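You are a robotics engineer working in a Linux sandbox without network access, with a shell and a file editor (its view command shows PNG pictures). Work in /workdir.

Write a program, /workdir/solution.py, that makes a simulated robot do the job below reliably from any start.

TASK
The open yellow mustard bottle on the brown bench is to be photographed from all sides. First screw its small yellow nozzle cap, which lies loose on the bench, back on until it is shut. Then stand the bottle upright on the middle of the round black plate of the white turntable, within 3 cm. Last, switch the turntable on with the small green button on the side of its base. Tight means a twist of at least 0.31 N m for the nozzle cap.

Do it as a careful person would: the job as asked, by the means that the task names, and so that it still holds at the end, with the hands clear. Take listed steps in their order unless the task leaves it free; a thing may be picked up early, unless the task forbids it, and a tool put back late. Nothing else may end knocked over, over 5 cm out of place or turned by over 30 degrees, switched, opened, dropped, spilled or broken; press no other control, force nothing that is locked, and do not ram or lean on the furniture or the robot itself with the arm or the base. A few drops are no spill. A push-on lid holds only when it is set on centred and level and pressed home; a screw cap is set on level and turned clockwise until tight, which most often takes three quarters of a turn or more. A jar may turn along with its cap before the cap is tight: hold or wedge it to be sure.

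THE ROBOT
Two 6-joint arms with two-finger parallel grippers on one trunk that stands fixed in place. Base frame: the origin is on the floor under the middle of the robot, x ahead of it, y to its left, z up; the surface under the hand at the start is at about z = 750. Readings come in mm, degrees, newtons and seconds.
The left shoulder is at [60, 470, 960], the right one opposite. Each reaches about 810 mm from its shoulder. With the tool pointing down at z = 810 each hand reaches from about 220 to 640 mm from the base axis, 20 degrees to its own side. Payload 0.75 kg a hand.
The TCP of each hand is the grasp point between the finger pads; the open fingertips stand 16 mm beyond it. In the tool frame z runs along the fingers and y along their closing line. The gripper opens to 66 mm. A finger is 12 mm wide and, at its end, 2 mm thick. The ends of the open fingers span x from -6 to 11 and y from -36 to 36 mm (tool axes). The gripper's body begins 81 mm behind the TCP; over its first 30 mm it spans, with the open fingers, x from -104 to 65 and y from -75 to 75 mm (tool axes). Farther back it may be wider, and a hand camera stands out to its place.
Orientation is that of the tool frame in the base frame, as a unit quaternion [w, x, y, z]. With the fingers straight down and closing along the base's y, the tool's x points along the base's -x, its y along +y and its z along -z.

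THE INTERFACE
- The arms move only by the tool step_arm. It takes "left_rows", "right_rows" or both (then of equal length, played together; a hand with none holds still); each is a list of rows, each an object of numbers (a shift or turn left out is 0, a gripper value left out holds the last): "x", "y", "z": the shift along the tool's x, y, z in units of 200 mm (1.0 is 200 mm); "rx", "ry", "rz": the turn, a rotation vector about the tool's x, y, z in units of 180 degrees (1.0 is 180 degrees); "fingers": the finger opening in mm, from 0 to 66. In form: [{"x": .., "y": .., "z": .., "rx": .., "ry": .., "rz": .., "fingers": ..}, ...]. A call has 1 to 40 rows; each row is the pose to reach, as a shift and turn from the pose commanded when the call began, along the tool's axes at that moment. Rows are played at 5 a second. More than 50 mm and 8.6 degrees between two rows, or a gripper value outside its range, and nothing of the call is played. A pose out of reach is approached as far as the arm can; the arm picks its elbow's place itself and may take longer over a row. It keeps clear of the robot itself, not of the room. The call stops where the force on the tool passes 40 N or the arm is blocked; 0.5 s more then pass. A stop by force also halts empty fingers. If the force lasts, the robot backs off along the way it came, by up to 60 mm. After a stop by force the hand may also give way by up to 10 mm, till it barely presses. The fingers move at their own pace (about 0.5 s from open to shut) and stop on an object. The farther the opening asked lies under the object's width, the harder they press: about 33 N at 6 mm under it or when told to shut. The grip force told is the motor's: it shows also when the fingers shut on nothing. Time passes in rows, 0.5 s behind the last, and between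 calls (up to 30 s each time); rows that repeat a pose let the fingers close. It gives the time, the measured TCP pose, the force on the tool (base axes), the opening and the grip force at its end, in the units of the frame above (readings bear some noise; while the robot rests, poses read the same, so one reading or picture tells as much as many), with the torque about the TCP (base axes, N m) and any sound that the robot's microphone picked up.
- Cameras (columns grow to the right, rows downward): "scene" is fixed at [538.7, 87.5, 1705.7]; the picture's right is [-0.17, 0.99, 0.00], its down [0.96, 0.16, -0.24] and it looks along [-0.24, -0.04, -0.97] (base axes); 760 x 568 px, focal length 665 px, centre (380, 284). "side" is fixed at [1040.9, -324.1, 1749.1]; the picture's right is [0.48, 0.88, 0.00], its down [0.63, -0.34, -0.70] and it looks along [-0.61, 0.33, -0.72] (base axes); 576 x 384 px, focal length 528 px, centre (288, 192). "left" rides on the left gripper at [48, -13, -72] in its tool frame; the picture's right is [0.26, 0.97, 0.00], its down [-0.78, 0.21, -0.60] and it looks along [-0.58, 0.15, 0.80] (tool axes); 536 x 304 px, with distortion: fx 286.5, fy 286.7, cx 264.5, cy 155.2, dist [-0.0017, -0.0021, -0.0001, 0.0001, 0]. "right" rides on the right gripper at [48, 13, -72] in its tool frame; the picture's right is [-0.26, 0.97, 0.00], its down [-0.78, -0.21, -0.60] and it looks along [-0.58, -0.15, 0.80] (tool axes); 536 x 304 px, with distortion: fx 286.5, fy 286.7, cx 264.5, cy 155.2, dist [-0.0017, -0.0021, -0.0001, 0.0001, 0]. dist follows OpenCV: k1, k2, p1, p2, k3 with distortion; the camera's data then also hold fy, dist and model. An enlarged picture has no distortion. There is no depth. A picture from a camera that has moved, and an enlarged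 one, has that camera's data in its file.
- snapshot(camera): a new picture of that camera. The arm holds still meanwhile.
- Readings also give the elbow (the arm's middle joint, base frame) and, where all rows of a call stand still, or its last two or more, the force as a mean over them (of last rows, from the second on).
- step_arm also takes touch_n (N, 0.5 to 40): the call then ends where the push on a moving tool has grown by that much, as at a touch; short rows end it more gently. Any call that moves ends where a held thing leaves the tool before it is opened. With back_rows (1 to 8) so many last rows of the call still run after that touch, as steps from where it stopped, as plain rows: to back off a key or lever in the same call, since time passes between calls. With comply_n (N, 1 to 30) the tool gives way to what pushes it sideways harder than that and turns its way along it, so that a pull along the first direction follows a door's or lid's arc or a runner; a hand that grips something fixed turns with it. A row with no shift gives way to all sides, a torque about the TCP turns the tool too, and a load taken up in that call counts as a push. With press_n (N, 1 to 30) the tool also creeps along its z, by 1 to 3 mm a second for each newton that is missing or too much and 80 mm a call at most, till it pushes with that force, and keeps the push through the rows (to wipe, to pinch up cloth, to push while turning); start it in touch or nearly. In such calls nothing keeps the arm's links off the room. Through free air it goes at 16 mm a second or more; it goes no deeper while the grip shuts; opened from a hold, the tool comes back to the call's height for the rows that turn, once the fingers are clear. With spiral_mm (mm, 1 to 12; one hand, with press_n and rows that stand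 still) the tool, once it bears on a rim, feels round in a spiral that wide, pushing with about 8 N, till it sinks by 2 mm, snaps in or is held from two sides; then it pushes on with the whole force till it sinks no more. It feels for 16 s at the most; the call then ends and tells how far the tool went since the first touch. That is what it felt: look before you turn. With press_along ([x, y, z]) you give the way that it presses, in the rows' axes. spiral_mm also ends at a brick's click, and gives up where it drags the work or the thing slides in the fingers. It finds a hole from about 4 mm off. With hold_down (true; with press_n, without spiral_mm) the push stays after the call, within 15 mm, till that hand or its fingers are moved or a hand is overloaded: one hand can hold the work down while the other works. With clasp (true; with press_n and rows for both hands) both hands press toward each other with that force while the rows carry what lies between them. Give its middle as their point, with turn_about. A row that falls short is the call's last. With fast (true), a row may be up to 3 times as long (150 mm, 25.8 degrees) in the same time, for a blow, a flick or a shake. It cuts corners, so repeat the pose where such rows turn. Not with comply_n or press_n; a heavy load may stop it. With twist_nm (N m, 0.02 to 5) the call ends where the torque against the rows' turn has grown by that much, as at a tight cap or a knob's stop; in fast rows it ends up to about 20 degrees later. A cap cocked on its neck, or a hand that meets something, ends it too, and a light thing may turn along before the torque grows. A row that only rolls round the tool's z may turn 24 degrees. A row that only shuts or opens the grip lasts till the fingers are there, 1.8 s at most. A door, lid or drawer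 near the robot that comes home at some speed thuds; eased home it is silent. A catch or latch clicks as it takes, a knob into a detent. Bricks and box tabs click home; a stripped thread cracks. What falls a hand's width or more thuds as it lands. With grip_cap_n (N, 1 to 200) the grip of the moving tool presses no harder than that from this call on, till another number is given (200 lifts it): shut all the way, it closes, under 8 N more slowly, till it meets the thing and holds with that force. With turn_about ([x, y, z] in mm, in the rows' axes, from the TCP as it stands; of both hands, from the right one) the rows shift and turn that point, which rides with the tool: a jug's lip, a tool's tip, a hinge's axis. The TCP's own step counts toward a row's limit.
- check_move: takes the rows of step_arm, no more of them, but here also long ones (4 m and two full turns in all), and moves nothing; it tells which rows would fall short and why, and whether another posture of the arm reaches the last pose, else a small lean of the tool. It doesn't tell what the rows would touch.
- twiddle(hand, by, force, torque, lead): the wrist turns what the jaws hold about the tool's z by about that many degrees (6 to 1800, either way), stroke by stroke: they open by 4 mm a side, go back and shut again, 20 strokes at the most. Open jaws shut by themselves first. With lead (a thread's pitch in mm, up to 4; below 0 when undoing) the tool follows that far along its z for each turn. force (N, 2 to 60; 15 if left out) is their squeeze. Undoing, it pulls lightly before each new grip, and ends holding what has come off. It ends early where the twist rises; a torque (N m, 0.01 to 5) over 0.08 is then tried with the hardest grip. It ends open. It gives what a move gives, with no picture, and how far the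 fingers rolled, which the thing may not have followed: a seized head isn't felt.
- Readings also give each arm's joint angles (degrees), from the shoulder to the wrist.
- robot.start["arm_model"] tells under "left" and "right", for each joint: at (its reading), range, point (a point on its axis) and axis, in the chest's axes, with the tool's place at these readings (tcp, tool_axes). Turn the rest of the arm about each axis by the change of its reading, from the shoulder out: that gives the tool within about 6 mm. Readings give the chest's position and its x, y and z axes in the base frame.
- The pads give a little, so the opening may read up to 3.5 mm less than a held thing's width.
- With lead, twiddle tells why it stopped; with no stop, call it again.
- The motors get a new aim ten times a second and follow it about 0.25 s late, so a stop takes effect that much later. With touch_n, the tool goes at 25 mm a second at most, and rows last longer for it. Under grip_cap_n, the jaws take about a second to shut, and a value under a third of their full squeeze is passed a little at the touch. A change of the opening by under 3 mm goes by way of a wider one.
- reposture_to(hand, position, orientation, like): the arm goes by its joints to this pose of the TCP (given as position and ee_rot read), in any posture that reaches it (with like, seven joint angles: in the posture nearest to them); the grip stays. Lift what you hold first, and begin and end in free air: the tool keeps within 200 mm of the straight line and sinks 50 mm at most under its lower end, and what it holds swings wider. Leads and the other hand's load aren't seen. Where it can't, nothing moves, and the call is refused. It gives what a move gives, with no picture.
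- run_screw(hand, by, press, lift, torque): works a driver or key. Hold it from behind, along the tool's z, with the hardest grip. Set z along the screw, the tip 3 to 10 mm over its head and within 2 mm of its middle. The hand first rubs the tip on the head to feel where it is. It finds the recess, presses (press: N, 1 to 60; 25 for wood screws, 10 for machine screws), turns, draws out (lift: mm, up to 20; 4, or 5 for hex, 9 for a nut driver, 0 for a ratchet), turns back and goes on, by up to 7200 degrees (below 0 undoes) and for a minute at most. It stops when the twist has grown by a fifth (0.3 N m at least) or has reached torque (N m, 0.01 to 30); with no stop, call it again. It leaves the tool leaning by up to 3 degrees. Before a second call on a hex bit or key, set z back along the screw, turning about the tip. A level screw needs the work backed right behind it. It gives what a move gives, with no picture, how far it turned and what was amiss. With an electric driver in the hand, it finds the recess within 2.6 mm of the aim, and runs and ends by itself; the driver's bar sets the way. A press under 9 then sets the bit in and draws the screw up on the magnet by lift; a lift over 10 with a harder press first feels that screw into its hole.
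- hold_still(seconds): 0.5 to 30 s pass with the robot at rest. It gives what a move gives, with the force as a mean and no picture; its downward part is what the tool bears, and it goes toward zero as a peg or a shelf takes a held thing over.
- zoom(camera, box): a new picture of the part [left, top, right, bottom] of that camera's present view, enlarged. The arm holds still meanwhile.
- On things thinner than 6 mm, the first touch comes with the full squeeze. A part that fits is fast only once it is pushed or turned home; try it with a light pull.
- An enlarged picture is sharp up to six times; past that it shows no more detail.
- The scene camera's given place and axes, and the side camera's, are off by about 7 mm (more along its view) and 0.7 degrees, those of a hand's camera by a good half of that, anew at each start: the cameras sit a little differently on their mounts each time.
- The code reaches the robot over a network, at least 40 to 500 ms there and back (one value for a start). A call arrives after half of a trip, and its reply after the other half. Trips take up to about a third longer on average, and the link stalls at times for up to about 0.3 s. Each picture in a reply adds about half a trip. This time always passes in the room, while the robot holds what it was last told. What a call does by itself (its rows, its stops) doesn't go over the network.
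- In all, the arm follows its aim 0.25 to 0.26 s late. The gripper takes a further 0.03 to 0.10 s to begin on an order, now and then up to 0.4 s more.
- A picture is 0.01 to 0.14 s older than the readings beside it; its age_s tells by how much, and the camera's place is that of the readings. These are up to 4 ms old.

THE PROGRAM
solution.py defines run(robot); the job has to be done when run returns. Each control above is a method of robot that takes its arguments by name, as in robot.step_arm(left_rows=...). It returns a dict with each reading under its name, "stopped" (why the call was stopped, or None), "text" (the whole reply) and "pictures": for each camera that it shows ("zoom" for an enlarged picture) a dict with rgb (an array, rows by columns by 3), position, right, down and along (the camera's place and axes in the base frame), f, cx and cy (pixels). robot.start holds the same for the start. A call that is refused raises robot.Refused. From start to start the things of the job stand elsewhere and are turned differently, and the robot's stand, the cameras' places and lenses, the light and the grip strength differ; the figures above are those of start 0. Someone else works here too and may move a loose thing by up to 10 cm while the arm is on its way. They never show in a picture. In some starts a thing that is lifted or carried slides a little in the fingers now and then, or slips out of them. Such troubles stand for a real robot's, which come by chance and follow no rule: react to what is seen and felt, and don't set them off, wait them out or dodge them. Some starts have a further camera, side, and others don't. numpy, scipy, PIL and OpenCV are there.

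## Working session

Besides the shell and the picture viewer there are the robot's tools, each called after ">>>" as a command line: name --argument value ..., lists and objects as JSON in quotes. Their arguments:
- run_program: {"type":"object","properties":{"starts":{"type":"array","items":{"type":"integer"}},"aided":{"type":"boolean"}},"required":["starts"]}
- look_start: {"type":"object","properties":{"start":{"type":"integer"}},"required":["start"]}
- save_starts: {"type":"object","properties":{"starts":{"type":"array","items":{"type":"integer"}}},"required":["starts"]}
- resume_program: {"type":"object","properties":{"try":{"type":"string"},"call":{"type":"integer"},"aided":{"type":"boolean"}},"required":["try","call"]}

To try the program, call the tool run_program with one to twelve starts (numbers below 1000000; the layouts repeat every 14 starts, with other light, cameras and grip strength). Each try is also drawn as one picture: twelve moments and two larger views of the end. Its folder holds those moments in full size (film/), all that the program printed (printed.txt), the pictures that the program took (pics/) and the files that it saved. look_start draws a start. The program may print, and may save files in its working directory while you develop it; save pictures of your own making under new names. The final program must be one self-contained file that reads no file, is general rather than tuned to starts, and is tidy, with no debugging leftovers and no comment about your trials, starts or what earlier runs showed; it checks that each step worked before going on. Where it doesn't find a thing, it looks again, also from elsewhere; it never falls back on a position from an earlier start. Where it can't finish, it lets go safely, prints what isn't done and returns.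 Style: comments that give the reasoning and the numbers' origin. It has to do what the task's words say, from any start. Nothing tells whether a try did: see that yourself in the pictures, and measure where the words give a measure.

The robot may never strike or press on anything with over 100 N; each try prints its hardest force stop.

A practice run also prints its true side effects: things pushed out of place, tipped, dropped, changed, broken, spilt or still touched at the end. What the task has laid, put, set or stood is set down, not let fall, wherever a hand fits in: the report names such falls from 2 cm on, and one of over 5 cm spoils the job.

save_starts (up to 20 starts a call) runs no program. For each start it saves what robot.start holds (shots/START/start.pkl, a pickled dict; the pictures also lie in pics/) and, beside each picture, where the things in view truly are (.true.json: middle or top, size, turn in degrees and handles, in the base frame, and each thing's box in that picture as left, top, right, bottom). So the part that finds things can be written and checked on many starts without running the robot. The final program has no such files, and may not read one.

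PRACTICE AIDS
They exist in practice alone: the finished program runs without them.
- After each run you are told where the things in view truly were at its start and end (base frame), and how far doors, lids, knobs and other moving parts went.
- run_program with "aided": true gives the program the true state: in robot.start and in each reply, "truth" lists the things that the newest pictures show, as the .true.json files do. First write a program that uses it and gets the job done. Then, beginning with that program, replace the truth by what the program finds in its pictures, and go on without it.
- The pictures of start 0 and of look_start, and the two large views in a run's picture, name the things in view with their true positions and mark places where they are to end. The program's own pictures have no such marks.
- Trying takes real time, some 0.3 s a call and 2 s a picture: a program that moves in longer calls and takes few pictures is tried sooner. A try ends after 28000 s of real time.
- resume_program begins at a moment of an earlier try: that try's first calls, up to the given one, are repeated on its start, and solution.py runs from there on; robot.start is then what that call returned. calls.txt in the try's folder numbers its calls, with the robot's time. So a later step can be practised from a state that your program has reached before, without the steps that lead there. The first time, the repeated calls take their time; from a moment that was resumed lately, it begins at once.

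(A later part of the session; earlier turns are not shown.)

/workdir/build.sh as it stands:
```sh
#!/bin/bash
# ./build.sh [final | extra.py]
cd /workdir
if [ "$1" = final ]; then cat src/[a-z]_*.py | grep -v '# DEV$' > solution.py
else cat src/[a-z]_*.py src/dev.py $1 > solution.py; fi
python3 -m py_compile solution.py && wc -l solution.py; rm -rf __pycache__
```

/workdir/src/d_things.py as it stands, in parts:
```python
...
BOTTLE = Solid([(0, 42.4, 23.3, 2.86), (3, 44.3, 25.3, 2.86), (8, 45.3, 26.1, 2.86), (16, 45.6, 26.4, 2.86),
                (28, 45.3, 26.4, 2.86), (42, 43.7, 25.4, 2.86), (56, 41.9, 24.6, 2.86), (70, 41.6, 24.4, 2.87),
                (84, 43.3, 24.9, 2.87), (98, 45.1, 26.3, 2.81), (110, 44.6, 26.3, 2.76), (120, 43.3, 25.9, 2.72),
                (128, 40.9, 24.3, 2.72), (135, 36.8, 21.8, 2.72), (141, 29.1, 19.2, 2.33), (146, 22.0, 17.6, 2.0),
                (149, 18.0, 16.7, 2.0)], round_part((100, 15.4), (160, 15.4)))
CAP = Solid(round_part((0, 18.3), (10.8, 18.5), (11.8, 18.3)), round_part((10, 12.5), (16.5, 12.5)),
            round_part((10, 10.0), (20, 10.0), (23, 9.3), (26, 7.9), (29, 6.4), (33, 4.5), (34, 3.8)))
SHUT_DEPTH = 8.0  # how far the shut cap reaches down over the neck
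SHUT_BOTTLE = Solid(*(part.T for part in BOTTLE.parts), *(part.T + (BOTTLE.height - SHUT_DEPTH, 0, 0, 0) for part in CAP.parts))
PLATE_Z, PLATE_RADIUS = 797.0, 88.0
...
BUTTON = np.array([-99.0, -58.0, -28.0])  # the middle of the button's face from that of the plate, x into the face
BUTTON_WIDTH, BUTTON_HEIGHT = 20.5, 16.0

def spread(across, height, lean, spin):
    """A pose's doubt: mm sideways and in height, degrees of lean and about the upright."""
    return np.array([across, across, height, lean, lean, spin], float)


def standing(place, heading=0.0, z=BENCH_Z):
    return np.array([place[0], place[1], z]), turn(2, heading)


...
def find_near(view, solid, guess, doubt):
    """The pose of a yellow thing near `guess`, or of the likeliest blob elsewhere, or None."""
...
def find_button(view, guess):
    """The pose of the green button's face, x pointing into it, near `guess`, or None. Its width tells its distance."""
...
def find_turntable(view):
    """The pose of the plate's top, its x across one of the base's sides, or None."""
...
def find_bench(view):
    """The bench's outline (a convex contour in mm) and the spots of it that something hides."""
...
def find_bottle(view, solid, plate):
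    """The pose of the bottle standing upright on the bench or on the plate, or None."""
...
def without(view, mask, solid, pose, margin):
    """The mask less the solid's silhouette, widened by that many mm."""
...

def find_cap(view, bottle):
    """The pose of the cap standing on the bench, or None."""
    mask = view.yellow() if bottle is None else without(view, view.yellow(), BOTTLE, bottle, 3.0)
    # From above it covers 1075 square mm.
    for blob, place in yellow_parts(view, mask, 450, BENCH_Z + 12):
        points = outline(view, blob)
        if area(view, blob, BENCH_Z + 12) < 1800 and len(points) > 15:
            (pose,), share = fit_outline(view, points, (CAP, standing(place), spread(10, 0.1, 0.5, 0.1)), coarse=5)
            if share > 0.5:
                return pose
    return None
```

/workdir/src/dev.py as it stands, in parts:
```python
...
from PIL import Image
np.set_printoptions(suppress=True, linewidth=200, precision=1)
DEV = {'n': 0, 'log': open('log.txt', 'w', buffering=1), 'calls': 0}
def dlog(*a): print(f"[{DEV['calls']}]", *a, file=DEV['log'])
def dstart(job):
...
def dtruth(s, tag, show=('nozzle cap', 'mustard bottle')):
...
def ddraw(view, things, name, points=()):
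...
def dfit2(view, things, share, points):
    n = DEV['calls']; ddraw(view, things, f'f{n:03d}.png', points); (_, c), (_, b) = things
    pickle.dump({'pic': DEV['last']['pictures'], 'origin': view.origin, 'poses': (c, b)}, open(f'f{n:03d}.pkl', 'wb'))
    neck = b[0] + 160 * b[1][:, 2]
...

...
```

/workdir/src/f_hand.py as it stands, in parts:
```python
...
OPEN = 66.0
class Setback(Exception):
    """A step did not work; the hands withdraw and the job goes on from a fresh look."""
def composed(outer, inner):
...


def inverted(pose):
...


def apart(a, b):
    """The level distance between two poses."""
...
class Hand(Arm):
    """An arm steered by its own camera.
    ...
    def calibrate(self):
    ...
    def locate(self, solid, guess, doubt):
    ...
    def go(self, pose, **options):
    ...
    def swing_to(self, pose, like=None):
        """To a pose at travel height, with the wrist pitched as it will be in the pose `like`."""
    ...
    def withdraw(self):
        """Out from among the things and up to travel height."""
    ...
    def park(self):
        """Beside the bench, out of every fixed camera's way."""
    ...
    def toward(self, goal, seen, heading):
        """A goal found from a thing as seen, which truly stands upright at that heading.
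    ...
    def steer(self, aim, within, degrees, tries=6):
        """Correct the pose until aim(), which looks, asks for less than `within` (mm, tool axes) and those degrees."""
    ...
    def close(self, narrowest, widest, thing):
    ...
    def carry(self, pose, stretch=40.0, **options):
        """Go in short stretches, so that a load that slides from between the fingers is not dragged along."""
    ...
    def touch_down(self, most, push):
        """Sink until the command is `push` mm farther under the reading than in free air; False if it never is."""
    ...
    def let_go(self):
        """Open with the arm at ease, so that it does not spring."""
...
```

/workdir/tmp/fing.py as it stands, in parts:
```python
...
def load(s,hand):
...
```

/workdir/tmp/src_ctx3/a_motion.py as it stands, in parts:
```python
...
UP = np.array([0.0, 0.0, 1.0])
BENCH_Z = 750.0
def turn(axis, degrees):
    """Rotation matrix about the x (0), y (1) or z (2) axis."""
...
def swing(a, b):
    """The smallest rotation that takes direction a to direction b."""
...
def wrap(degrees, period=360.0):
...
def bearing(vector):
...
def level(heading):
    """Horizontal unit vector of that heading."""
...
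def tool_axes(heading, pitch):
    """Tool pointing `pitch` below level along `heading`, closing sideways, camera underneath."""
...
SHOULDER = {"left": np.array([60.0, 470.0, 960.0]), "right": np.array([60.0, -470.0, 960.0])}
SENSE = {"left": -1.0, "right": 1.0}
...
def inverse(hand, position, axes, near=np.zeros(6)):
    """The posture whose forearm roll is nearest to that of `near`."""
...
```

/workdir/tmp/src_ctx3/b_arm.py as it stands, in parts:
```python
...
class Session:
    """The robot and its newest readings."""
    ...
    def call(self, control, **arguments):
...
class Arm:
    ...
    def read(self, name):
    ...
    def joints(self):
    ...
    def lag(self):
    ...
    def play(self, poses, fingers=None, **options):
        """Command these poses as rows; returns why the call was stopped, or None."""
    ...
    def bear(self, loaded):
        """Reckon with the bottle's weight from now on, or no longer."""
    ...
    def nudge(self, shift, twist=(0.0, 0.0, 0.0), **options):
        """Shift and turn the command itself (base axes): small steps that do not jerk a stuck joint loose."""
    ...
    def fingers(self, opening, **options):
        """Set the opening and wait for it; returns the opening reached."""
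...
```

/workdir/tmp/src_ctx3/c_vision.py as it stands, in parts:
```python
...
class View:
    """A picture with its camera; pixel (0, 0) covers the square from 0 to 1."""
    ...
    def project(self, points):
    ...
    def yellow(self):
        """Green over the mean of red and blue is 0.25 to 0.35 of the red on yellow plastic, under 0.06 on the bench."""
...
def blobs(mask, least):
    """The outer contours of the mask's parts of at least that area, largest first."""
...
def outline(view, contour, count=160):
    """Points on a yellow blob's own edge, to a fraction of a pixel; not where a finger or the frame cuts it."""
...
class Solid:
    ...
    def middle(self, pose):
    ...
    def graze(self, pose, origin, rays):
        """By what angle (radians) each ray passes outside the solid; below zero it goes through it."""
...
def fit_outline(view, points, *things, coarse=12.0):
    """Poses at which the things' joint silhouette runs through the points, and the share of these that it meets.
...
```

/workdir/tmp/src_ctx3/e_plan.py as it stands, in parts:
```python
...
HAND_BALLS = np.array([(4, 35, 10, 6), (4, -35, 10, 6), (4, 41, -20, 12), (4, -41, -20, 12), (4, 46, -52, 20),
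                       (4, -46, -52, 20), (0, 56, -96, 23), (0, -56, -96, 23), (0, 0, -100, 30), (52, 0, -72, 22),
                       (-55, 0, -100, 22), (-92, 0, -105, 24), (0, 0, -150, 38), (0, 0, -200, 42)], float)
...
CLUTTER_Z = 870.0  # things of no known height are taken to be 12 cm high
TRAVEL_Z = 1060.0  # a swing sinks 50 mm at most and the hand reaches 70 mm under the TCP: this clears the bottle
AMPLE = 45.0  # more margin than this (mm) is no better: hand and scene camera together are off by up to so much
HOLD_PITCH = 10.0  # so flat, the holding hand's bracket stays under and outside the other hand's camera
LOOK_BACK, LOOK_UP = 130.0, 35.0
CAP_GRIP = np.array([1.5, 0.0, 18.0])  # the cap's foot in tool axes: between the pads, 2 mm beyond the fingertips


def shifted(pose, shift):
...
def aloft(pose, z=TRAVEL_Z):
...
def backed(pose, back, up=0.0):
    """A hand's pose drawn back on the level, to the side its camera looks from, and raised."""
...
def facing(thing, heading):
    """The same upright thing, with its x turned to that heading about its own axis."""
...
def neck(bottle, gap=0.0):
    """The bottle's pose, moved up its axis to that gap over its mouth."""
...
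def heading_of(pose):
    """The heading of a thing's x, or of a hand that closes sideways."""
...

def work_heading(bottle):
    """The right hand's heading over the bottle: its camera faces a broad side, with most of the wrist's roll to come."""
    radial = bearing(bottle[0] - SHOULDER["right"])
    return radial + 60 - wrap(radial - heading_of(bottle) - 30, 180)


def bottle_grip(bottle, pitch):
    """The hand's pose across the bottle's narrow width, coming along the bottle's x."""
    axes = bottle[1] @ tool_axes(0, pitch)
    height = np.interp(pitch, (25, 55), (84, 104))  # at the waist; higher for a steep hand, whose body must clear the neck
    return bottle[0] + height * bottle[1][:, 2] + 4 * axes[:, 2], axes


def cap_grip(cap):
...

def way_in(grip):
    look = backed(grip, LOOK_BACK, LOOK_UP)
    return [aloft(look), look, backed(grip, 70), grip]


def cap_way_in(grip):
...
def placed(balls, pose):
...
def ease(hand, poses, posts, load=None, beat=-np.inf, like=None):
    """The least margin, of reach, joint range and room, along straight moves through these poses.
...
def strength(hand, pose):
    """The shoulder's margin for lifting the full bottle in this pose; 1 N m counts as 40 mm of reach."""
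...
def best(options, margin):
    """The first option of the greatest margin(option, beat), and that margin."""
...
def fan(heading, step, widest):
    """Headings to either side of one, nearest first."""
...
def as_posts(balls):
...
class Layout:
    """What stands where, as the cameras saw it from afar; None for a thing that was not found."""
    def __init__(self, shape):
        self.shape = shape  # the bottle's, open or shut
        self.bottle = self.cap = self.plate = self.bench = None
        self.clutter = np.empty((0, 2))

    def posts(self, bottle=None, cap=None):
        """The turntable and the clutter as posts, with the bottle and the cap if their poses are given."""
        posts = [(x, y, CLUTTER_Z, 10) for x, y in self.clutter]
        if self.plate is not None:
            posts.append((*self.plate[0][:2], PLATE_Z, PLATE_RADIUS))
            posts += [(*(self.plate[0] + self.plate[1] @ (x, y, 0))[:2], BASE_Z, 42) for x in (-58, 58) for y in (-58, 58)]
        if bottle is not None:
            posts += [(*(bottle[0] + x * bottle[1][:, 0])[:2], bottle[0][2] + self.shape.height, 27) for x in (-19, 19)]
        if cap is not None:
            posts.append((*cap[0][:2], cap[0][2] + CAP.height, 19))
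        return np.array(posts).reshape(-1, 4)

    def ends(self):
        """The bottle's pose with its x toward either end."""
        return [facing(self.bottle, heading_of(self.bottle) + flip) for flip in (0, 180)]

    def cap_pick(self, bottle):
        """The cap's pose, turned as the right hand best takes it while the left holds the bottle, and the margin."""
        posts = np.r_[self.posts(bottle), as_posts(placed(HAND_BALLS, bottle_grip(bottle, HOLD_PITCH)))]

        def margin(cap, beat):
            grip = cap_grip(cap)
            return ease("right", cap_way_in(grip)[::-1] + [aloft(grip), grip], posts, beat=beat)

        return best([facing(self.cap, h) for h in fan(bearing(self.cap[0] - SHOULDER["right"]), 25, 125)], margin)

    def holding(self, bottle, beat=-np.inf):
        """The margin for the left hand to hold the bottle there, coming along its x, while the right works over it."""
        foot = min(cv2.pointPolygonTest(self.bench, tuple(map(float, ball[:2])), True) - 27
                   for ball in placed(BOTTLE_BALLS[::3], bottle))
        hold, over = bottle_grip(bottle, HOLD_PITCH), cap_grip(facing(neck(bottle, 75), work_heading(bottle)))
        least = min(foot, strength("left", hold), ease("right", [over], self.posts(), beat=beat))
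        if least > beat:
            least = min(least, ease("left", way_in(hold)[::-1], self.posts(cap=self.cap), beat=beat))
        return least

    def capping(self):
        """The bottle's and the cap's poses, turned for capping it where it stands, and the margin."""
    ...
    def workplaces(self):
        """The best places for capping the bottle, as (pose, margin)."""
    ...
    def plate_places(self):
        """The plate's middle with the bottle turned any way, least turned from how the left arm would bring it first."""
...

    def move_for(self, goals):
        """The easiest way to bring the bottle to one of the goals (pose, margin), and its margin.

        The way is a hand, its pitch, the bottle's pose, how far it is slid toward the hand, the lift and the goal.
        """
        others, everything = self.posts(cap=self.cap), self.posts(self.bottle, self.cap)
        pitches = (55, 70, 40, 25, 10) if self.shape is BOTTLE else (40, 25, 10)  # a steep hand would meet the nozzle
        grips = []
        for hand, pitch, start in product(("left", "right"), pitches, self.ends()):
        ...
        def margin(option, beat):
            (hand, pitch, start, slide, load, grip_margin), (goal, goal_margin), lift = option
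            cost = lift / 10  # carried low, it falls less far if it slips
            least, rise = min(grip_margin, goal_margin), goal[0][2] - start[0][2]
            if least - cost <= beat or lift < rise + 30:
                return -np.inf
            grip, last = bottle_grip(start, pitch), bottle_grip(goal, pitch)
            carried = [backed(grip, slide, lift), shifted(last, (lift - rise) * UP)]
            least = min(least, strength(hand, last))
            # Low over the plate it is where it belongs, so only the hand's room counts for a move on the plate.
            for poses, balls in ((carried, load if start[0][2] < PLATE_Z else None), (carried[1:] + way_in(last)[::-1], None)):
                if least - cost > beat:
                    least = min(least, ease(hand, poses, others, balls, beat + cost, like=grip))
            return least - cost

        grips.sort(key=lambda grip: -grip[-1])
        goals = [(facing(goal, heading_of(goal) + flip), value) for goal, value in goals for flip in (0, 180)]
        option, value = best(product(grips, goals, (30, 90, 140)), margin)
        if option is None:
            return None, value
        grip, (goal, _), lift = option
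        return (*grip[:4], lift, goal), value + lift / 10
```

```bash
cd /workdir
python3 - <<'EOF'
p='/workdir/src/d_things.py'
s=open(p).read()
s=s.replace("BUTTON_WIDTH, BUTTON_HEIGHT = 20.5, 16.0","BUTTON_WIDTH, BUTTON_HEIGHT = 19.5, 15.0")
s=s.replace('''def find_cap(view, bottle):
    """The pose of the cap standing on the bench, or None."""
    mask = view.yellow() if bottle is None else without(view, view.yellow(), BOTTLE, bottle, 3.0)
''','''def find_cap(view, solid, bottle):
    """The pose of the cap standing on the bench beside that bottle, or None."""
    mask = view.yellow() if bottle is None else without(view, view.yellow(), solid, bottle, 3.0)
''')
open(p,'w').write(s)

p='/workdir/src/e_plan.py'
s=open(p).read()
a=s.index('def work_heading'); b=s.index('def bottle_grip')
s=s[:a]+s[b:]
s=s.replace('''def way_in(grip):''','''def over(bottle, gap):
    """The right hand's pose for the cap at that gap over the mouth, its camera facing a broad side of the bottle."""
    radial = bearing(bottle[0] - SHOULDER["right"])
    return cap_grip(facing(neck(bottle, gap), radial + 20 - wrap(radial - heading_of(bottle) - 70, 180)))


def gate(bottle):
    """Where the right hand comes down to the bottle from: at travel height, nearer to its shoulder for want of reach."""
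    position, axes = over(facing(standing(bottle[0]), heading_of(bottle)), 0)
    return aloft((position - 70 * level(bearing(position - SHOULDER["right"])), axes))


def button_touch(button, pitch):
    axes = button[1] @ tool_axes(0, pitch)
    return button[0] - axes @ (1.0, 0.0, 16.0), axes


def button_way_in(touch):
    look = backed(touch, 60, 70)
    return [aloft(look), look, backed(touch, 40, 25), backed(touch, 20), touch]


def way_in(grip):''')
s=s.replace('''        self.clutter = np.empty((0, 2))

''','''        self.clutter = np.empty((0, 2))

    def add(self, view):
        """Look in this picture for what is still missing."""
        if self.plate is None:
            self.plate = find_turntable(view)
        if self.bottle is None:
            self.bottle = find_bottle(view, self.shape, self.plate)
        if self.cap is None:
            self.cap = find_cap(view, self.shape, self.bottle)
        if self.bench is None:
            self.bench, spots = find_bench(view)
            rays = view.rays(view.project(np.c_[spots, np.full(len(spots), BENCH_Z)]))
            other = np.ones(len(spots), bool)
            if self.plate is not None:  # the base's corners lie 134 mm out, and it casts a shadow
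                other &= np.linalg.norm(spots - self.plate[0][:2], axis=1) > 165
            for solid, pose in ((self.shape, self.bottle), (CAP, self.cap)):
                if pose is not None and len(spots):
                    other &= solid.graze(pose, view.origin, rays) > 0.012
            self.clutter = spots[other]

    def missing(self):
        things = {"bench": self.bench, "turntable": self.plate, "upright bottle": self.bottle}
        if self.shape is BOTTLE:
            things["upright cap"] = self.cap
        return [name for name, thing in things.items() if thing is None]

''')
s=s.replace('''        posts = np.r_[self.posts(bottle), as_posts(placed(HAND_BALLS, bottle_grip(bottle, HOLD_PITCH)))]
''','''        if self.cap is None:
            return None, AMPLE
        posts = np.r_[self.posts(bottle), as_posts(placed(HAND_BALLS, bottle_grip(bottle, HOLD_PITCH)))]
''')
s=s.replace('''        hold, over = bottle_grip(bottle, HOLD_PITCH), cap_grip(facing(neck(bottle, 75), work_heading(bottle)))
        least = min(foot, strength("left", hold), ease("right", [over], self.posts(), beat=beat))
''','''        hold, work = bottle_grip(bottle, HOLD_PITCH), [over(bottle, 65), gate(bottle), backed(over(bottle, 85), SIGHT_BACK)]
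        least = min(foot, strength("left", hold), ease("right", work, self.posts(), beat=beat))
''')
s=s.replace('''LOOK_BACK, LOOK_UP = 130.0, 35.0
''','''LOOK_BACK, LOOK_UP = 130.0, 35.0
SIGHT_BACK = 55.0  # from so far beside the bottle's axis, the right camera sees it from mouth to foot
''')
s=s.replace('''    def move_for(self, goals):''','''    def button_presses(self):
        """For each side of the base that a hand can reach, nearest the robot first: button pose, hand and pitch."""
        posts, presses = np.r_[self.posts(self.bottle)[len(self.clutter) + 5:], self.posts()[:len(self.clutter)]], []
        for heading in fan(heading_of(self.plate), 90, 90):
            plate = facing(self.plate, heading)
            button = shifted(plate, plate[1] @ BUTTON)
            (hand, pitch), margin = best(product(("left", "right"), (55, 45, 62)), lambda option, beat: ease(
                option[0], button_way_in(button_touch(button, option[1]))[::-1], posts, beat=beat))
            if margin > 0:
                presses.append((button, hand, pitch))
        return presses

    def move_for(self, goals):''')
open(p,'w').write(s)
EOF
cat > src/g_job.py <<'EOF'


# ---------------------------------------------------------------- the job

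TIGHT = 0.31  # N m
ON_CENTRE = 30.0  # mm


class Job:
    def __init__(self, robot):
        self.session = Session(robot)
        self.hands = {name: Hand(self.session, name) for name in ("left", "right")}
        self.left, self.right = self.hands.values()
        self.cameras = [camera for camera in ("scene", "side") if camera in robot.start["pictures"]]
        self.seated = self.tight = self.centred = self.turning = False
        self.screwed = 0.0  # degrees since the cap was seated

    # ------------------------------------------------------------ looking

    def fixed_view(self, camera="scene"):
        return View(self.session.call("snapshot", camera=camera)["pictures"][camera])

    def views(self):
        """Pictures of the bench, as many as are asked for: from the fixed cameras, then from the hands."""
        for camera in self.cameras:
            yield self.fixed_view(camera)
        for hand in self.hands.values():
            side = -SENSE[hand.hand]
            hand.swing_to((np.array([250.0, 170.0 * side, TRAVEL_Z + 60]), tool_axes(-25 * side, 95)))
            view = hand.look()
            hand.park()
            yield view

    def survey(self):
        for hand in (self.right, self.left):
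            hand.park()
        layout = Layout(SHUT_BOTTLE if self.seated else BOTTLE)
        for view in self.views():
            layout.add(view)
            dsurvey(view, layout)  # DEV
            if not layout.missing():
                break
        else:
            raise Setback(f"no camera finds the {' or the '.join(layout.missing())}")
        if layout.cap is not None and not self.tight:
            self.seated, layout.shape = False, BOTTLE
        return layout

    def turns(self, layout):
        """Whether the bottle has turned since the survey; switched on, the plate goes round once in 15 s."""
        for seconds in (1.0, 2.5):  # two waits, since the bottle looks the same after half a turn
            self.session.call("hold_still", seconds=seconds)
            bottle = find_bottle(self.fixed_view(), layout.shape, layout.plate)
            if bottle is None:
                raise Setback("the bottle is lost from view")
            dlog("turned by", round(wrap(heading_of(bottle) - heading_of(layout.bottle), 180)))  # DEV
            if abs(wrap(heading_of(bottle) - heading_of(layout.bottle), 180)) > 12:
                return True
        return False

    # ------------------------------------------------------------ the bottle

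    def grasp_bottle(self, hand, shape, bottle, pitch):
        """Close the hand on the bottle, coming along its x; returns its pose in the frame of the hand's readings."""
        high, look, _, grip = way_in(bottle_grip(bottle, pitch))
        heading = heading_of(bottle)

        def goal(back, up=0.0):
            return hand.toward(backed(bottle_grip(bottle, pitch), back, up), bottle, heading)

        def aim(back, up=0.0, doubt=spread(6, 6, 2, 3)):
            nonlocal bottle
            bottle = hand.locate(shape, bottle, doubt)
            return goal(back, up)

        hand.swing_to(high, grip)
        hand.go(look)
        hand.way_out = [look]
        hand.go(aim(100, 10, spread(30, 15, 4, 5)))
        hand.go(aim(70))
        if not hand.steer(lambda: aim(70), (8, 3, 8), 2.5):
            raise Setback("the hand does not line up with the bottle")
        hand.way_out = [goal(LOOK_BACK, LOOK_UP)]
        hand.go(goal(35), step=12)
        with suppress(Setback):  # so near, glare may hide the outline; the last estimate then stands
            aim(0, 0, spread(4, 3, 1, 1))
        hand.go(goal(0), step=12)
        dtruth(self.session, "before closing")  # DEV
        hand.close(43, 58, "bottle")
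        dtruth(self.session, f"closed {hand.grip}")  # DEV
        return bottle

    def centre(self, hand, shape, bottle):
        """Bring the hanging bottle, which is about at that pose, over the plate's middle as the scene camera sees both."""
        for _ in range(3):
            view = self.fixed_view()
            plate, seen = find_turntable(view), find_near(view, shape, bottle, spread(30, 3, 2, 10))
            dlog("centre", None if plate is None else plate[0], None if seen is None else seen[0])  # DEV
            if plate is None or seen is None:
                return  # the arm hides too much; the next survey tells how it went
            miss = (plate[0] - shape.middle(seen)) * (1, 1, 0)
            if np.linalg.norm(miss) < 8:
                return
            hand.carry(shifted(hand.pose, miss))
            bottle = shifted(seen, miss)

    def move_bottle(self, layout, way):
        name, pitch, start, slide, lift, goal = way
        dlog("move", name, pitch, round(heading_of(start)), slide, lift, goal[0], round(heading_of(goal)))  # DEV
        hand = self.hands[name]
        seen = self.grasp_bottle(hand, layout.shape, start, pitch)
        grip, spin = hand.pose, turn(2, heading_of(goal) - heading_of(start))
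        end = seen[0] + goal[0] - start[0] + spin @ (grip[0] - seen[0]), spin @ grip[1]
        gap = (lift - goal[0][2] + start[0][2]) * UP
        try:
            if slide:
                hand.carry(backed(grip, slide), free=False)
                dtruth(self.session, "slid")  # DEV
            hand.bear(True)
            hand.carry(backed(grip, slide, lift))
            dtruth(self.session, "lifted")  # DEV
            hand.carry(shifted(end, gap))
            dtruth(self.session, "carried")  # DEV
            if goal[0][2] == PLATE_Z:
                self.centre(hand, layout.shape, shifted(goal, gap))
        except Setback:
            dtruth(self.session, "setback")  # DEV
            if hand.holds and hand.loaded:  # where it came from, there is room to stand it
                hand.carry(backed(grip, slide, lift))
            raise
        finally:
            if hand.read("opening") > 20:
                hand.touch_down(lift + 30, 14)
            dtruth(self.session, "down")  # DEV
            hand.let_go()
            hand.way_out = [backed(hand.pose, LOOK_BACK, LOOK_UP)]
            dtruth(self.session, "open")  # DEV

    # ------------------------------------------------------------ the cap

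    def sight(self, shape, bottle):
        """The bottle as the empty right hand sees it from its working posture; this tells how that hand truly leans."""
        hand = self.right
        hand.swing_to(gate(bottle))
        hand.way_out = [gate(bottle)]
        for gap, doubt in ((85, spread(30, 15, 4, 5)), (55, spread(6, 6, 3, 3)), (35, spread(4, 4, 2, 2))):
            hand.go(backed(over(bottle, gap), SIGHT_BACK))
            bottle = hand.locate(shape, bottle, doubt)
        return bottle

    def grasp_cap(self, cap):
        """Close the right hand on the cap's skirt; returns the cap's pose in tool axes."""
        hand, heading = self.right, heading_of(cap)
        high, look, *_, grip = cap_way_in(cap_grip(cap))
        hand.swing_to(high, grip)
        hand.go(look)
        cap = hand.locate(CAP, cap, spread(30, 15, 3, 0.1))

        def aim(up):
            nonlocal cap
            cap = facing(hand.locate(CAP, cap, spread(6, 6, 3, 0.1)), heading)
            return hand.toward(shifted(cap_grip(cap), up * UP), cap, heading)

        hand.go(backed(cap_grip(cap), 45, 40))
        hand.go(aim(22), step=15)
        hand.go(aim(0), step=8)
        hand.steer(lambda: aim(0), (1.5, 2.5, 2.2), 1.5)
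        hand.close(31, 41, "cap")
        dtruth(self.session, f"closed {hand.grip}")  # DEV
        return composed(inverted(hand.pose), cap)

    def seat_cap(self, held, bottle):
        """Set the held cap over the bottle's neck."""
        hand, heading = self.right, heading_of(bottle)

        def above(gap):
            axes = gate(bottle)[1]
            axes = swing(axes @ held[1][:, 2], bottle[1][:, 2]) @ axes
            return hand.toward((neck(bottle, gap)[0] - axes @ held[0], axes), bottle, heading)

        def see(across, height, slide=0.3):
            """Fit both to their joint outline; returns how far the cap's foot is over the mouth."""
            nonlocal bottle, held
            if not hand.holds:
                raise Setback("the cap has slipped from the fingers")
            view = hand.look()
            points = [outline(view, blob, 220) for blob in blobs(view.yellow(), 400)[:3]]
            # The hand hides the bottle's foot, so its lean is kept as it was sighted.
            (cap, bottle), share = fit_outline(
                view, np.concatenate(points or [np.empty((0, 2))]), (CAP, composed(hand.pose, held), spread(slide, slide, slide, 0.1)),
                (BOTTLE, bottle, spread(across, height, 0.02, 2)), coarse=across)
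            dfit2(view, [(CAP, cap), (BOTTLE, bottle)], share, np.concatenate(points))  # DEV
            if not share > 0.45:
                raise Setback("the right camera does not find the cap over the bottle")
            if slide > 1:
                held = composed(inverted(hand.pose), cap)
            return (cap[0] - neck(bottle)[0]) @ bottle[1][:, 2]

        def aim(gap, across, height):
            see(across, height)
            return above(gap)

        hand.swing_to(gate(bottle))
        hand.way_out = [over(bottle, 65), gate(bottle)]
        hand.go(above(65))
        see(12, 3, slide=2.0)
        hand.go(above(40), step=12)
        for _ in range(3):
            hand.go(aim(20, 4, 2), step=8)
            hand.steer(lambda: aim(20, 4, 1), (2, 2, 6), 1.5)
            hand.go(above(8), step=6)
            hand.steer(lambda: aim(8, 3, 1), (1.2, 1.2, 5), 1.5)
            dtruth(self.session, "aligned")  # DEV
            hand.touch_down(25, 5)
            dtruth(self.session, "touched")  # DEV
            # Seated, the cap is 5 mm down over the neck; on the rim it seems 1 mm down.
            if see(3, 1) < -3.3:
                return
            hand.play([hand.command] * 3, press_n=5, spiral_mm=4)
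            hand.command = hand.pose
            dtruth(self.session, "spiralled")  # DEV
            if see(3, 1) < -3.3:
                return
            hand.go(shifted(hand.pose, 15 * UP), step=6)
        raise Setback("the cap does not go over the neck")

    def fetch_cap(self, cap, bottle):
        hand = self.right
        held = self.grasp_cap(cap)
        home = hand.pose
        try:
            hand.carry(shifted(home, 39 * UP))
            hand.carry(aloft(home), stretch=130)
            held = composed(inverted(hand.pose), hand.locate(CAP, composed(hand.pose, held), spread(3, 3, 3, 0.1)))
            dlog("in hand", held[0], held[1][:, 2] * 57)  # DEV
            self.seat_cap(held, bottle)
        except Setback:
            dtruth(self.session, "setback")  # DEV
            if hand.read("opening") > 5:
                hand.swing_to(aloft(home), home)
                hand.go(shifted(home, 30 * UP))
                hand.touch_down(50, 4)
            raise
        self.seated, self.screwed = True, 0.0

    def grasp_seated_cap(self, bottle):
        hand = self.right
        hand.swing_to(gate(bottle))
        hand.way_out = [over(bottle, 65), gate(bottle)]
        for gap, doubt in ((65, spread(10, 3, 0.02, 2)), (35, spread(4, 2, 0.02, 2)), (12, spread(3, 1, 0.02, 1))):
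            hand.go(over(bottle, gap), step=12)
            bottle = hand.locate(SHUT_BOTTLE, bottle, doubt)
        hand.steer(lambda: over(bottle, 1 - SHUT_DEPTH), (2, 3, 2), 2)
        hand.close(31, 41, "cap")

    def screw(self):
        """Turn the gripped cap clockwise until it is tight."""
        hand, running = self.right, []

        def twist():
            return -np.dot(hand.read("wrist_torque"), hand.pose[1][:, 2])

        def roll(degrees, **options):
            before = hand.joints[5]
            stopped = hand.roll(degrees, 1.0, **options)
            self.screwed += hand.joints[5] - before
            dlog("   roll", round(self.screwed, 1), hand.pose[0], "tw", round(twist(), 2), "lag", round(hand.lag[5], 2), hand.read("opening"), stopped or "")  # DEV
            if not hand.holds:
                raise Setback("the fingers have slipped off the cap")
            return stopped

        while self.screwed < 900:
            if hand.joints[5] > 140:  # the wrist ends at 175 degrees
                position = hand.pose[0]
                hand.let_go()
                hand.roll(-150 - hand.joints[5], 8.0)
                hand.steer(lambda: (position, hand.pose[1]), (2, 3, 2), 2)
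                hand.close(31, 41, "cap")
                dtruth(self.session, f"regripped {hand.grip}")  # DEV
            # The wrist gains 0.18 N m a degree against a tight cap and stops 0.25 s late: at a degree a row that is 0.2 N m.
            if not roll(20, twist_nm=0.15) and twist() < 0.25:
                running.append(twist())
                continue
            # The reading holds the wrist's own friction too, so the twist counts from what it was while the cap ran free.
            free, most = np.median(running or [0.1]), 0.0
            for step in range(30):
                roll(0.5)
                most = max(most, twist() - free)
                if most > TIGHT + 0.09 or (step > 10 and most < 0.1):
                    break
            if most > TIGHT + 0.02:
                return
        raise Setback("the cap does not get tight")

    def shut_bottle(self, layout):
        bottle, cap, margin = layout.capping()
        dlog("capping margin", round(margin))  # DEV
        if margin < 12:
            way, better = layout.move_for(layout.workplaces())
            dlog("better", round(better))  # DEV
            if way is not None and better > max(margin + 8, 0):
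                return self.move_bottle(layout, way)
            if margin < -10:
                raise Setback("there is no place where both hands get at the bottle")
        seen = self.sight(layout.shape, bottle)
        self.right.park()
        self.grasp_bottle(self.left, layout.shape, bottle, HOLD_PITCH)
        self.left.touch_down(10, 5)
        dtruth(self.session, "pressed")  # DEV
        if self.seated:
            self.grasp_seated_cap(seen)
        else:
            self.fetch_cap(cap, seen)
        self.screw()
        dtruth(self.session, "tight")  # DEV
        self.tight = True

    # ------------------------------------------------------------ the button

    def press_button(self, layout):
        for button, name, pitch in layout.button_presses():
            hand, touch = self.hands[name], button_touch(button, pitch)
            high, look, *_ = button_way_in(touch)
            dlog("press", name, pitch, button[0])  # DEV
            hand.swing_to(high, touch)
            hand.go(look)
            button = find_button(hand.look(), button)
            if button is not None:
                break
            hand.park()
        else:
            raise Setback("the green button is on no side of the base that a hand reaches")

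        def aim(back, up=0.0):
            nonlocal button
            button = find_button(hand.look(), button)
            if button is None:
                raise Setback("the green button is lost from view")
            return backed(button_touch(button, pitch), back, up)

        # Shut fingers hide the button, so they stay open until the hand is lined up.
        hand.way_out = [backed(button_touch(button, pitch), 60, 70)]
        hand.go(backed(button_touch(button, pitch), 45, 25), step=15)
        hand.go(aim(22, 2), step=10)
        hand.steer(lambda: aim(20), (3.5, 3, 3.5), 3, tries=4)
        hand.fingers(0)
        hand.go(backed(button_touch(button, pitch), 12), step=6)
        # The button gives at about 4 N and the turntable slides away at 8, so the push ends at the click.
        for _ in range(14):
            stopped = hand.nudge(2 * button[1][:, 0])
            dlog("   push", hand.pose[0] - button_touch(button, pitch)[0])  # DEV
            if stopped or "click" in self.session.readings["text"]:
                break
        hand.way_out.insert(0, backed(hand.pose, 25, 5))

    # ------------------------------------------------------------ the whole

    def clear(self):
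        """Open both hands, whose loads have been set down, and take them away."""
        for hand in (self.right, self.left):
            if hand.grip is not None:
                hand.let_go()
            with suppress(Setback):
                hand.withdraw()
            if hand.read("opening") < OPEN - 5:
                hand.fingers(OPEN)

    def advance(self):
        """Take the step that a fresh look calls for; False if there is none left."""
        layout = self.survey()
        if not self.tight:
            self.shut_bottle(layout)
            return True
        off_centre = apart(layout.bottle, layout.plate)
        dlog("off centre", round(off_centre))  # DEV
        self.centred = off_centre < ON_CENTRE
        self.turning = off_centre < PLATE_RADIUS and self.turns(layout)
        if self.turning:
            return False
        if off_centre > ON_CENTRE - 12:  # the rest is for the camera's error
            way, margin = layout.move_for(layout.plate_places())
            dlog("plate margin", round(margin))  # DEV
            if way is None or margin < -10:
                raise Setback("no hand can bring the bottle to the plate")
            self.move_bottle(layout, way)
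        else:
            self.press_button(layout)
        return True


def run(robot):
    job = Job(robot)
    dstart(job)  # DEV
    for hand in (job.right, job.left):
        hand.park()
        hand.calibrate()
    for _ in range(14):
        try:
            if not job.advance():
                break
        except Setback as setback:
            print(f"Setback: {setback}.")
            dlog("SETBACK", setback)  # DEV
        job.clear()
    for done, step in ((job.tight, "the cap is not screwed tight"), (job.centred, "the bottle is not on the plate's middle"),
                       (job.turning, "the turntable is not switched on")):
        if not done:
            print(f"Not done: {step}.")
EOF
cat >> src/dev.py <<'EOF'
def dsurvey(view, L):
    n = DEV['calls']; ddraw(view, [(s, p) for s, p in ((L.shape, L.bottle), (CAP, L.cap)) if p is not None], f'f{n:03d}.png', view.project(np.c_[L.clutter, np.full(len(L.clutter), 750.)]))
    pickle.dump({'pic': DEV['last']['pictures'], 'origin': view.origin}, open(f'f{n:03d}.pkl', 'wb'))
    dlog('survey', *[None if p is None else (p[0].round(), round(heading_of(p))) for p in (L.bottle, L.cap, L.plate)], len(L.clutter))
EOF
sed -i 's/^np.set_printoptions(suppress=True, linewidth=200, precision=1)/np.set_printoptions(suppress=True, linewidth=200, precision=1, legacy="1.25")/' src/dev.py; python3 -c "import numpy; print(numpy.__version__)"
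cat > tmp/t2.py <<'EOF'
exec(open('/workdir/tmp/off.py').read())
np.set_printoptions(suppress=True, linewidth=200, precision=0)
T=pickle.load(open('tmp/layouts.pkl','rb'))
for s in range(14):
    L=Layout(BOTTLE); t=T[s]; L.bottle=standing(t['mustard bottle']); L.cap=standing(t['nozzle cap']); L.plate=standing(t['turntable plate'],0,797)
    c=t['nozzle cap'][:2]+[220,-100]; L.clutter=np.array([c+[x,y] for x in range(-36,49,12) for y in range(-48,37,12)])
    x0=250 if s in (5,10) else 215
    L.bench=np.array([[x0,-400],[720,-400],[720,400],[x0,400]],np.float32)
    m0=L.capping()[2]
    t0=time.time(); W=L.workplaces(); t1=time.time(); (hand,pitch,a,slide,lift,b),v=L.move_for(W); t2=time.time()
    out=f'{s} B {L.bottle[0][:2]} C {L.cap[0][:2]} P {L.plate[0][:2]} now {m0:.0f} W {W[0][1]:.0f} {hand[0]}{pitch} {heading_of(a):.0f}->{b[0][:2]} {wrap(heading_of(b)):.0f} s{slide} l{lift} m {v:.0f} t {t1-t0:.1f} {t2-t1:.1f}'
    L.bottle=b; bb,cc,m=L.capping(); roll=inverse('right',*over(bb,5))[5]
    L.shape=SHUT_BOTTLE; L.cap=None
    (hand,pitch,a,slide,lift,b),v=L.move_for(L.plate_places())
    L.bottle=b
    print(out,f'| cap {m:.0f} roll {roll:.0f} | {hand[0]}{pitch} {wrap(heading_of(a)):.0f}->{wrap(heading_of(b)):.0f} s{slide} l{lift} m {v:.0f}', [(round(heading_of(x[0])),x[1][0],x[2]) for x in L.button_presses()])
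EOF
python3 tmp/t2.py
```

```text
2.3.5
0 B [573.  27.] C [400. -98.] P [470. 200.] now -146 W 19 l10 0->[290.   0.] -94 s80 l30 m 10 t 2.7 0.1 | cap 19 roll 68 | l40 -94->-63 s0 l140 m 45 [(0, 'l', 62), (-90, 'l', 45)]
1 B [ 444. -171.] C [ 299. -230.] P [470. 100.] now -88 W 35 r70 0->[330. -80.] 101 s0 l30 m 35 t 2.8 0.1 | cap 35 roll 44 | l25 -79->-57 s0 l90 m 38 [(0, 'l', 62), (-90, 'l', 45), (90, 'r', 45)]
2 B [ 510. -114.] C [ 400. -100.] P [470. 150.] now -74 W 20 r55 0->[290.   0.] 86 s0 l90 m 20 t 2.7 0.1 | cap 20 roll 68 | l40 -94->-68 s0 l140 m 45 [(0, 'l', 62), (-90, 'l', 45)]
3 B [420.  56.] C [ 350. -188.] P [420. 200.] now -74 W 27 l55 0->[390. -60.] -58 s0 l30 m 27 t 2.6 0.1 | cap 27 roll 19 | l10 -58->-52 s0 l90 m 23 [(0, 'l', 62), (-90, 'l', 45)]
4 B [563. -51.] C [400. -99.] P [470. 200.] now -90 W 19 r55 0->[290.  20.] 87 s80 l30 m 16 t 2.8 0.1 | cap 16 roll 68 | l40 -93->-63 s0 l140 m 45 [(0, 'l', 62), (-90, 'l', 45)]
5 B [370.  26.] C [ 308. -130.] P [520. 200.] now -25 W 20 l70 0->[310.   0.] -92 s0 l30 m 20 t 2.9 0.1 | cap 20 roll 64 | l40 -92->-60 s0 l140 m 45 [(0, 'l', 55), (-90, 'l', 45)]
6 B [ 389. -147.] C [ 400. -245.] P [470. 150.] now -53 W 43 r70 0->[330. -80.] 101 s0 l30 m 43 t 2.7 0.1 | cap 43 roll 44 | l25 -79->-53 s0 l90 m 38 [(0, 'l', 62), (-90, 'l', 45)]
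7 B [391. -55.] C [ 287. -180.] P [470. 150.] now -12 W 37 r55 0->[330. -40.] 103 s0 l30 m 37 t 2.9 0.1 | cap 37 roll 45 | l25 -77->-53 s0 l90 m 38 [(0, 'l', 62), (-90, 'l', 45)]
8 B [ 453. -168.] C [ 353. -230.] P [470. 100.] now -89 W 36 r70 0->[ 290. -100.] 82 s0 l30 m 36 t 2.8 0.1 | cap 36 roll 66 | l40 -98->-72 s40 l140 m 45 [(0, 'l', 55), (-90, 'l', 45), (90, 'r', 45)]
9 B [ 327. -112.] C [ 400. -235.] P [470. 200.] now -22 W 45 r70 0->[330. -60.] 102 s0 l30 m 44 t 2.7 0.1 | cap 45 roll 45 | l25 -78->-48 s0 l90 m 38 [(0, 'l', 62), (-90, 'l', 45)]
10 B [316. -46.] C [ 319. -130.] P [520. 200.] now -22 W 24 r70 0->[310.   0.] 88 s0 l30 m 24 t 2.8 0.1 | cap 24 roll 64 | l40 -92->-60 s0 l140 m 45 [(0, 'l', 55), (-90, 'l', 45)]
11 B [ 484. -122.] C [ 341. -230.] P [470. 100.] now -69 W 36 r70 0->[ 290. -100.] 82 s0 l30 m 36 t 2.7 0.1 | cap 36 roll 66 | l40 -98->-72 s40 l140 m 45 [(0, 'l', 55), (-90, 'l', 45), (90, 'r', 45)]
12 B [ 378. -150.] C [ 417. -230.] P [420. 100.] now -52 W 23 r55 0->[ 290. -120.] 96 s0 l30 m 23 t 2.4 0.1 | cap 23 roll 50 | l25 -84->-61 s0 l90 m 34 [(0, 'l', 62), (-90, 'l', 45), (90, 'r', 45)]
13 B [377.  12.] C [ 351. -180.] P [570. 150.] now -22 W 45 l55 0->[290. -20.] -95 s0 l30 m 45 t 2.8 0.1 | cap 45 roll 68 | l40 -95->-62 s0 l140 m 45 [(0, 'l', 55), (-90, 'l', 45)]
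```

```bash
cd /workdir; python3 - <<'EOF'
p='/workdir/src/e_plan.py'
s=open(p).read()
a=s.index('def over(bottle'); b=s.index('def button_touch')
s=s[:a]+'''def broadside(bottle):
    """The bottle's pose with its y turned away from the right shoulder; the bias leaves more of the wrist's roll for screwing."""
    away = bearing(bottle[0] - SHOULDER["right"]) + 20
    return facing(bottle, away - 90 + wrap(heading_of(bottle) + 90 - away, 180))


def over(bottle, gap):
    """The right hand's pose for the cap at that gap over the mouth, its camera looking along the bottle's y."""
    return cap_grip(facing(neck(bottle, gap), heading_of(bottle) + 90))


def gate(bottle):
    """Where the right hand comes down to the bottle from: at travel height, nearer to its shoulder for want of reach."""
    position, axes = over(standing(bottle[0], heading_of(bottle)), 0)
    return aloft((position - 70 * level(bearing(position - SHOULDER["right"])), axes))


'''+s[b:]
s=s.replace('''        hold, work = bottle_grip(bottle, HOLD_PITCH), [over(bottle, 65), gate(bottle), backed(over(bottle, 85), SIGHT_BACK)]
''','''        hold, broad = bottle_grip(bottle, HOLD_PITCH), broadside(bottle)
        work = [over(broad, 65), gate(broad), backed(over(broad, 85), SIGHT_BACK)]
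''')
s=s.replace('''    def posts(self, bottle=None, cap=None):
        """The turntable and the clutter as posts, with the bottle and the cap if their poses are given."""
        posts = [(x, y, CLUTTER_Z, 10) for x, y in self.clutter]
        if self.plate is not None:
''','''    def posts(self, bottle=None, cap=None, turntable=True):
        """The clutter and the turntable as posts, with the bottle and the cap if their poses are given."""
        posts = [(x, y, CLUTTER_Z, 10) for x, y in self.clutter]
        if turntable:
''')
s=s.replace("posts, presses = np.r_[self.posts(self.bottle)[len(self.clutter) + 5:], self.posts()[:len(self.clutter)]], []","posts, presses = self.posts(self.bottle, turntable=False), []")
s=s.replace("cost = lift / 10 ","cost = lift / 5 ").replace("value + lift / 10","value + lift / 5")
open(p,'w').write(s)
p='/workdir/src/g_job.py'
s=open(p).read()
s=s.replace("seen = self.sight(layout.shape, bottle)","seen = self.sight(layout.shape, broadside(bottle))")
open(p,'w').write(s)
EOF
sed -i "s/over(bb,5)/over(broadside(bb),5)/" tmp/t2.py; python3 tmp/t2.py | cut -c45-; ./build.sh
```

```text
now -146 W 19 l10 0->[290.   0.] -94 s80 l30 m 10 t 2.7 0.1 | cap 19 roll 68 | l40 -94->-63 s0 l90 m 38 [(0, 'l', 62), (-90, 'l', 45)]
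0.] now -88 W 35 r70 0->[330. -80.] 101 s0 l30 m 35 t 2.6 0.1 | cap 35 roll 44 | l25 -79->-57 s0 l90 m 38 [(0, 'l', 62), (-90, 'l', 45), (90, 'r', 45)]
0.] now -74 W 20 r55 0->[290.   0.] 86 s0 l90 m 20 t 2.7 0.1 | cap 20 roll 68 | l40 -94->-68 s0 l90 m 38 [(0, 'l', 62), (-90, 'l', 45)]
] now -74 W 27 l55 0->[390. -60.] -58 s0 l30 m 27 t 2.5 0.1 | cap 27 roll 19 | l10 -58->-52 s0 l90 m 23 [(0, 'l', 62), (-90, 'l', 45)]
now -90 W 19 r55 0->[290.  20.] 87 s80 l30 m 16 t 2.8 0.1 | cap 16 roll 68 | l40 -93->-63 s0 l90 m 38 [(0, 'l', 62), (-90, 'l', 45)]
] now -25 W 20 l70 0->[310.   0.] -92 s0 l30 m 20 t 2.8 0.1 | cap 20 roll 64 | l40 -92->-60 s0 l90 m 38 [(0, 'l', 55), (-90, 'l', 45)]
0.] now -53 W 43 r70 0->[330. -80.] 101 s0 l30 m 43 t 2.5 0.2 | cap 43 roll 44 | l25 -79->-53 s0 l90 m 38 [(0, 'l', 62), (-90, 'l', 45)]
] now -12 W 37 r55 0->[330. -40.] 103 s0 l30 m 37 t 2.9 0.1 | cap 37 roll 45 | l25 -77->-53 s0 l90 m 38 [(0, 'l', 62), (-90, 'l', 45)]
0.] now -89 W 36 r70 0->[ 290. -100.] 82 s0 l30 m 36 t 2.9 0.1 | cap 36 roll 66 | l40 -98->-72 s40 l90 m 38 [(0, 'l', 55), (-90, 'l', 45), (90, 'r', 45)]
0.] now -22 W 45 r70 0->[330. -60.] 102 s0 l30 m 44 t 2.9 0.1 | cap 45 roll 45 | l25 -78->-48 s0 l90 m 38 [(0, 'l', 62), (-90, 'l', 45)]
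.] now -22 W 24 r70 0->[310.   0.] 88 s0 l30 m 24 t 2.9 0.1 | cap 24 roll 64 | l40 -92->-60 s0 l90 m 38 [(0, 'l', 55), (-90, 'l', 45)]
00.] now -69 W 36 r70 0->[ 290. -100.] 82 s0 l30 m 36 t 2.7 0.1 | cap 36 roll 66 | l40 -98->-72 s40 l90 m 38 [(0, 'l', 55), (-90, 'l', 45), (90, 'r', 45)]
00.] now -52 W 23 r55 0->[ 290. -120.] 96 s0 l30 m 23 t 2.5 0.1 | cap 23 roll 50 | l25 -84->-61 s0 l90 m 34 [(0, 'l', 62), (-90, 'l', 45), (90, 'r', 45)]
.] now -22 W 45 l55 0->[290. -20.] -95 s0 l30 m 45 t 2.8 0.1 | cap 45 roll 68 | l40 -95->-62 s0 l90 m 38 [(0, 'l', 55), (-90, 'l', 45)]
1556 solution.py
```

>>> run_program --starts '[7,2,9,13]' --aided true

```text
start 7: the program ran to its end; ended at 382 s after 245 calls; force stops 0; side effects: none; picture: runs/032_start7/film.png
truly, at the start (base frame, mm): mustard bottle middle [391.0, -55.0, 830.0], turned 180.0 degrees; photo turntable top [470.0, 150.0, 797.0], turned 0.0 degrees; turntable button middle [373.0, 92.0, 769.0], slid to -0.0 (shut 0.0, open 2.0); nozzle cap middle [287.0, -180.0, 767.0], turned 180.0 degrees; turntable plate middle [470.0, 150.0, 793.0], turned to -0.0 degrees (shut 0.0, open 90.0); soup can middle [507.0, -280.0, 801.0], turned 180.0 degrees; photo turntable middle [470.0, 150.0, 768.0], turned -90.0 degrees; battery pack middle [576.0, 150.0, 769.0], turned -90.0 degrees
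truly, at the end (base frame, mm): mustard bottle middle [461.0, 149.0, 877.0], turned -44.0 degrees; turntable button middle [373.0, 92.0, 769.0], slid to -0.0 (shut 0.0, open 2.0); nozzle cap middle [461.0, 149.0, 966.0], turned 112.0 degrees; soup can middle [507.0, -280.0, 801.0], turned 180.0 degrees
truly, parts that move: turntable button slides from 0 (shut) to 2 (open) mm: -0 at the start, -0 to 1.6 on the way, -0 at the end; turntable plate turns from 0 (shut) to 90 (open) degrees: -0 at the start, -8.7 to 171.2 on the way, 171.2 at the end

start 2: the program ran to its end; ended at 371 s after 243 calls; force stops 0; side effects: none; picture: runs/032_start2/film.png
truly, at the start (base frame, mm): mustard bottle middle [510.0, -114.0, 830.0], turned 180.0 degrees; photo turntable top [470.0, 150.0, 797.0], turned 0.0 degrees; turntable button middle [373.0, 92.0, 769.0], slid to -0.0 (shut 0.0, open 2.0); nozzle cap middle [400.0, -100.0, 767.0], turned 180.0 degrees; turntable plate middle [470.0, 150.0, 793.0], turned to -0.0 degrees (shut 0.0, open 90.0); photo turntable middle [470.0, 150.0, 768.0], turned -90.0 degrees; soup can middle [620.0, -200.0, 801.0], turned 180.0 degrees; battery pack middle [576.0, 150.0, 769.0], turned -90.0 degrees
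truly, at the end (base frame, mm): mustard bottle middle [476.0, 155.0, 877.0], turned -168.0 degrees; photo turntable top [470.0, 150.0, 797.0], turned -65.0 degrees; turntable button middle [373.0, 92.0, 769.0], slid to -0.0 (shut 0.0, open 2.0); nozzle cap middle [476.0, 155.0, 966.0], turned 15.0 degrees
truly, parts that move: turntable button slides from 0 (shut) to 2 (open) mm: -0 at the start, -0 to 2 on the way, -0 at the end; turntable plate turns from 0 (shut) to 90 (open) degrees: -0 at the start, -4 to 176.6 on the way, 176.6 at the end

start 9: the program ran to its end; ended at 430 s after 255 calls; force stops 0; side effects: none; picture: runs/032_start9/film.png
truly, at the start (base frame, mm): mustard bottle middle [327.0, -112.0, 830.0], turned 180.0 degrees; photo turntable top [470.0, 200.0, 797.0], turned 0.0 degrees; turntable button middle [373.0, 142.0, 769.0], slid to -0.0 (shut 0.0, open 2.0); turntable plate middle [470.0, 200.0, 793.0], turned to -0.0 degrees (shut 0.0, open 90.0); photo turntable middle [470.0, 200.0, 768.0], turned -90.0 degrees; nozzle cap middle [400.0, -235.0, 767.0], turned -180.0 degrees; battery pack middle [576.0, 200.0, 769.0], turned -90.0 degrees
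truly, at the end (base frame, mm): mustard bottle middle [479.0, 199.0, 877.0], turned -108.0 degrees; photo turntable top [470.0, 200.0, 797.0], turned -23.0 degrees; turntable button middle [373.0, 142.0, 769.0], slid to -0.0 (shut 0.0, open 2.0); nozzle cap middle [479.0, 199.0, 966.0], turned 143.0 degrees
truly, parts that move: turntable button slides from 0 (shut) to 2 (open) mm: -0 at the start, -0 to 2 on the way, -0 at the end; turntable plate turns from 0 (shut) to 90 (open) degrees: -0 at the start, -0 to 196.7 on the way, 196.7 at the end
Setback: the left camera does not find the bottle.

start 13: the program ran to its end; ended at 403 s after 273 calls; force stops 0; side effects: none; picture: runs/032_start13/film.png
truly, at the start (base frame, mm): mustard bottle middle [377.0, 12.0, 830.0], turned 180.0 degrees; photo turntable top [570.0, 150.0, 797.0], turned 0.0 degrees; turntable button middle [473.0, 92.0, 769.0], slid to -0.0 (shut 0.0, open 2.0); nozzle cap middle [351.0, -180.0, 767.0], turned -180.0 degrees; soup can middle [571.0, -280.0, 801.0], turned 180.0 degrees; turntable plate middle [570.0, 150.0, 793.0], turned to -0.0 degrees (shut 0.0, open 90.0); photo turntable middle [570.0, 150.0, 768.0], turned -90.0 degrees
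truly, at the end (base frame, mm): mustard bottle middle [555.0, 154.0, 877.0], turned -106.0 degrees; turntable button middle [473.0, 92.0, 769.0], slid to -0.0 (shut 0.0, open 2.0)
truly, parts that move: turntable button slides from 0 (shut) to 2 (open) mm: -0 at the start, -0 to 1.2 on the way, -0 at the end; turntable plate turns from 0 (shut) to 90 (open) degrees: -0 at the start, -1.1 to 185 on the way, 185 at the end
Setback: the left camera does not find the bottle.
Setback: the left arm was stopped: it found no way there; nothing moved.
```

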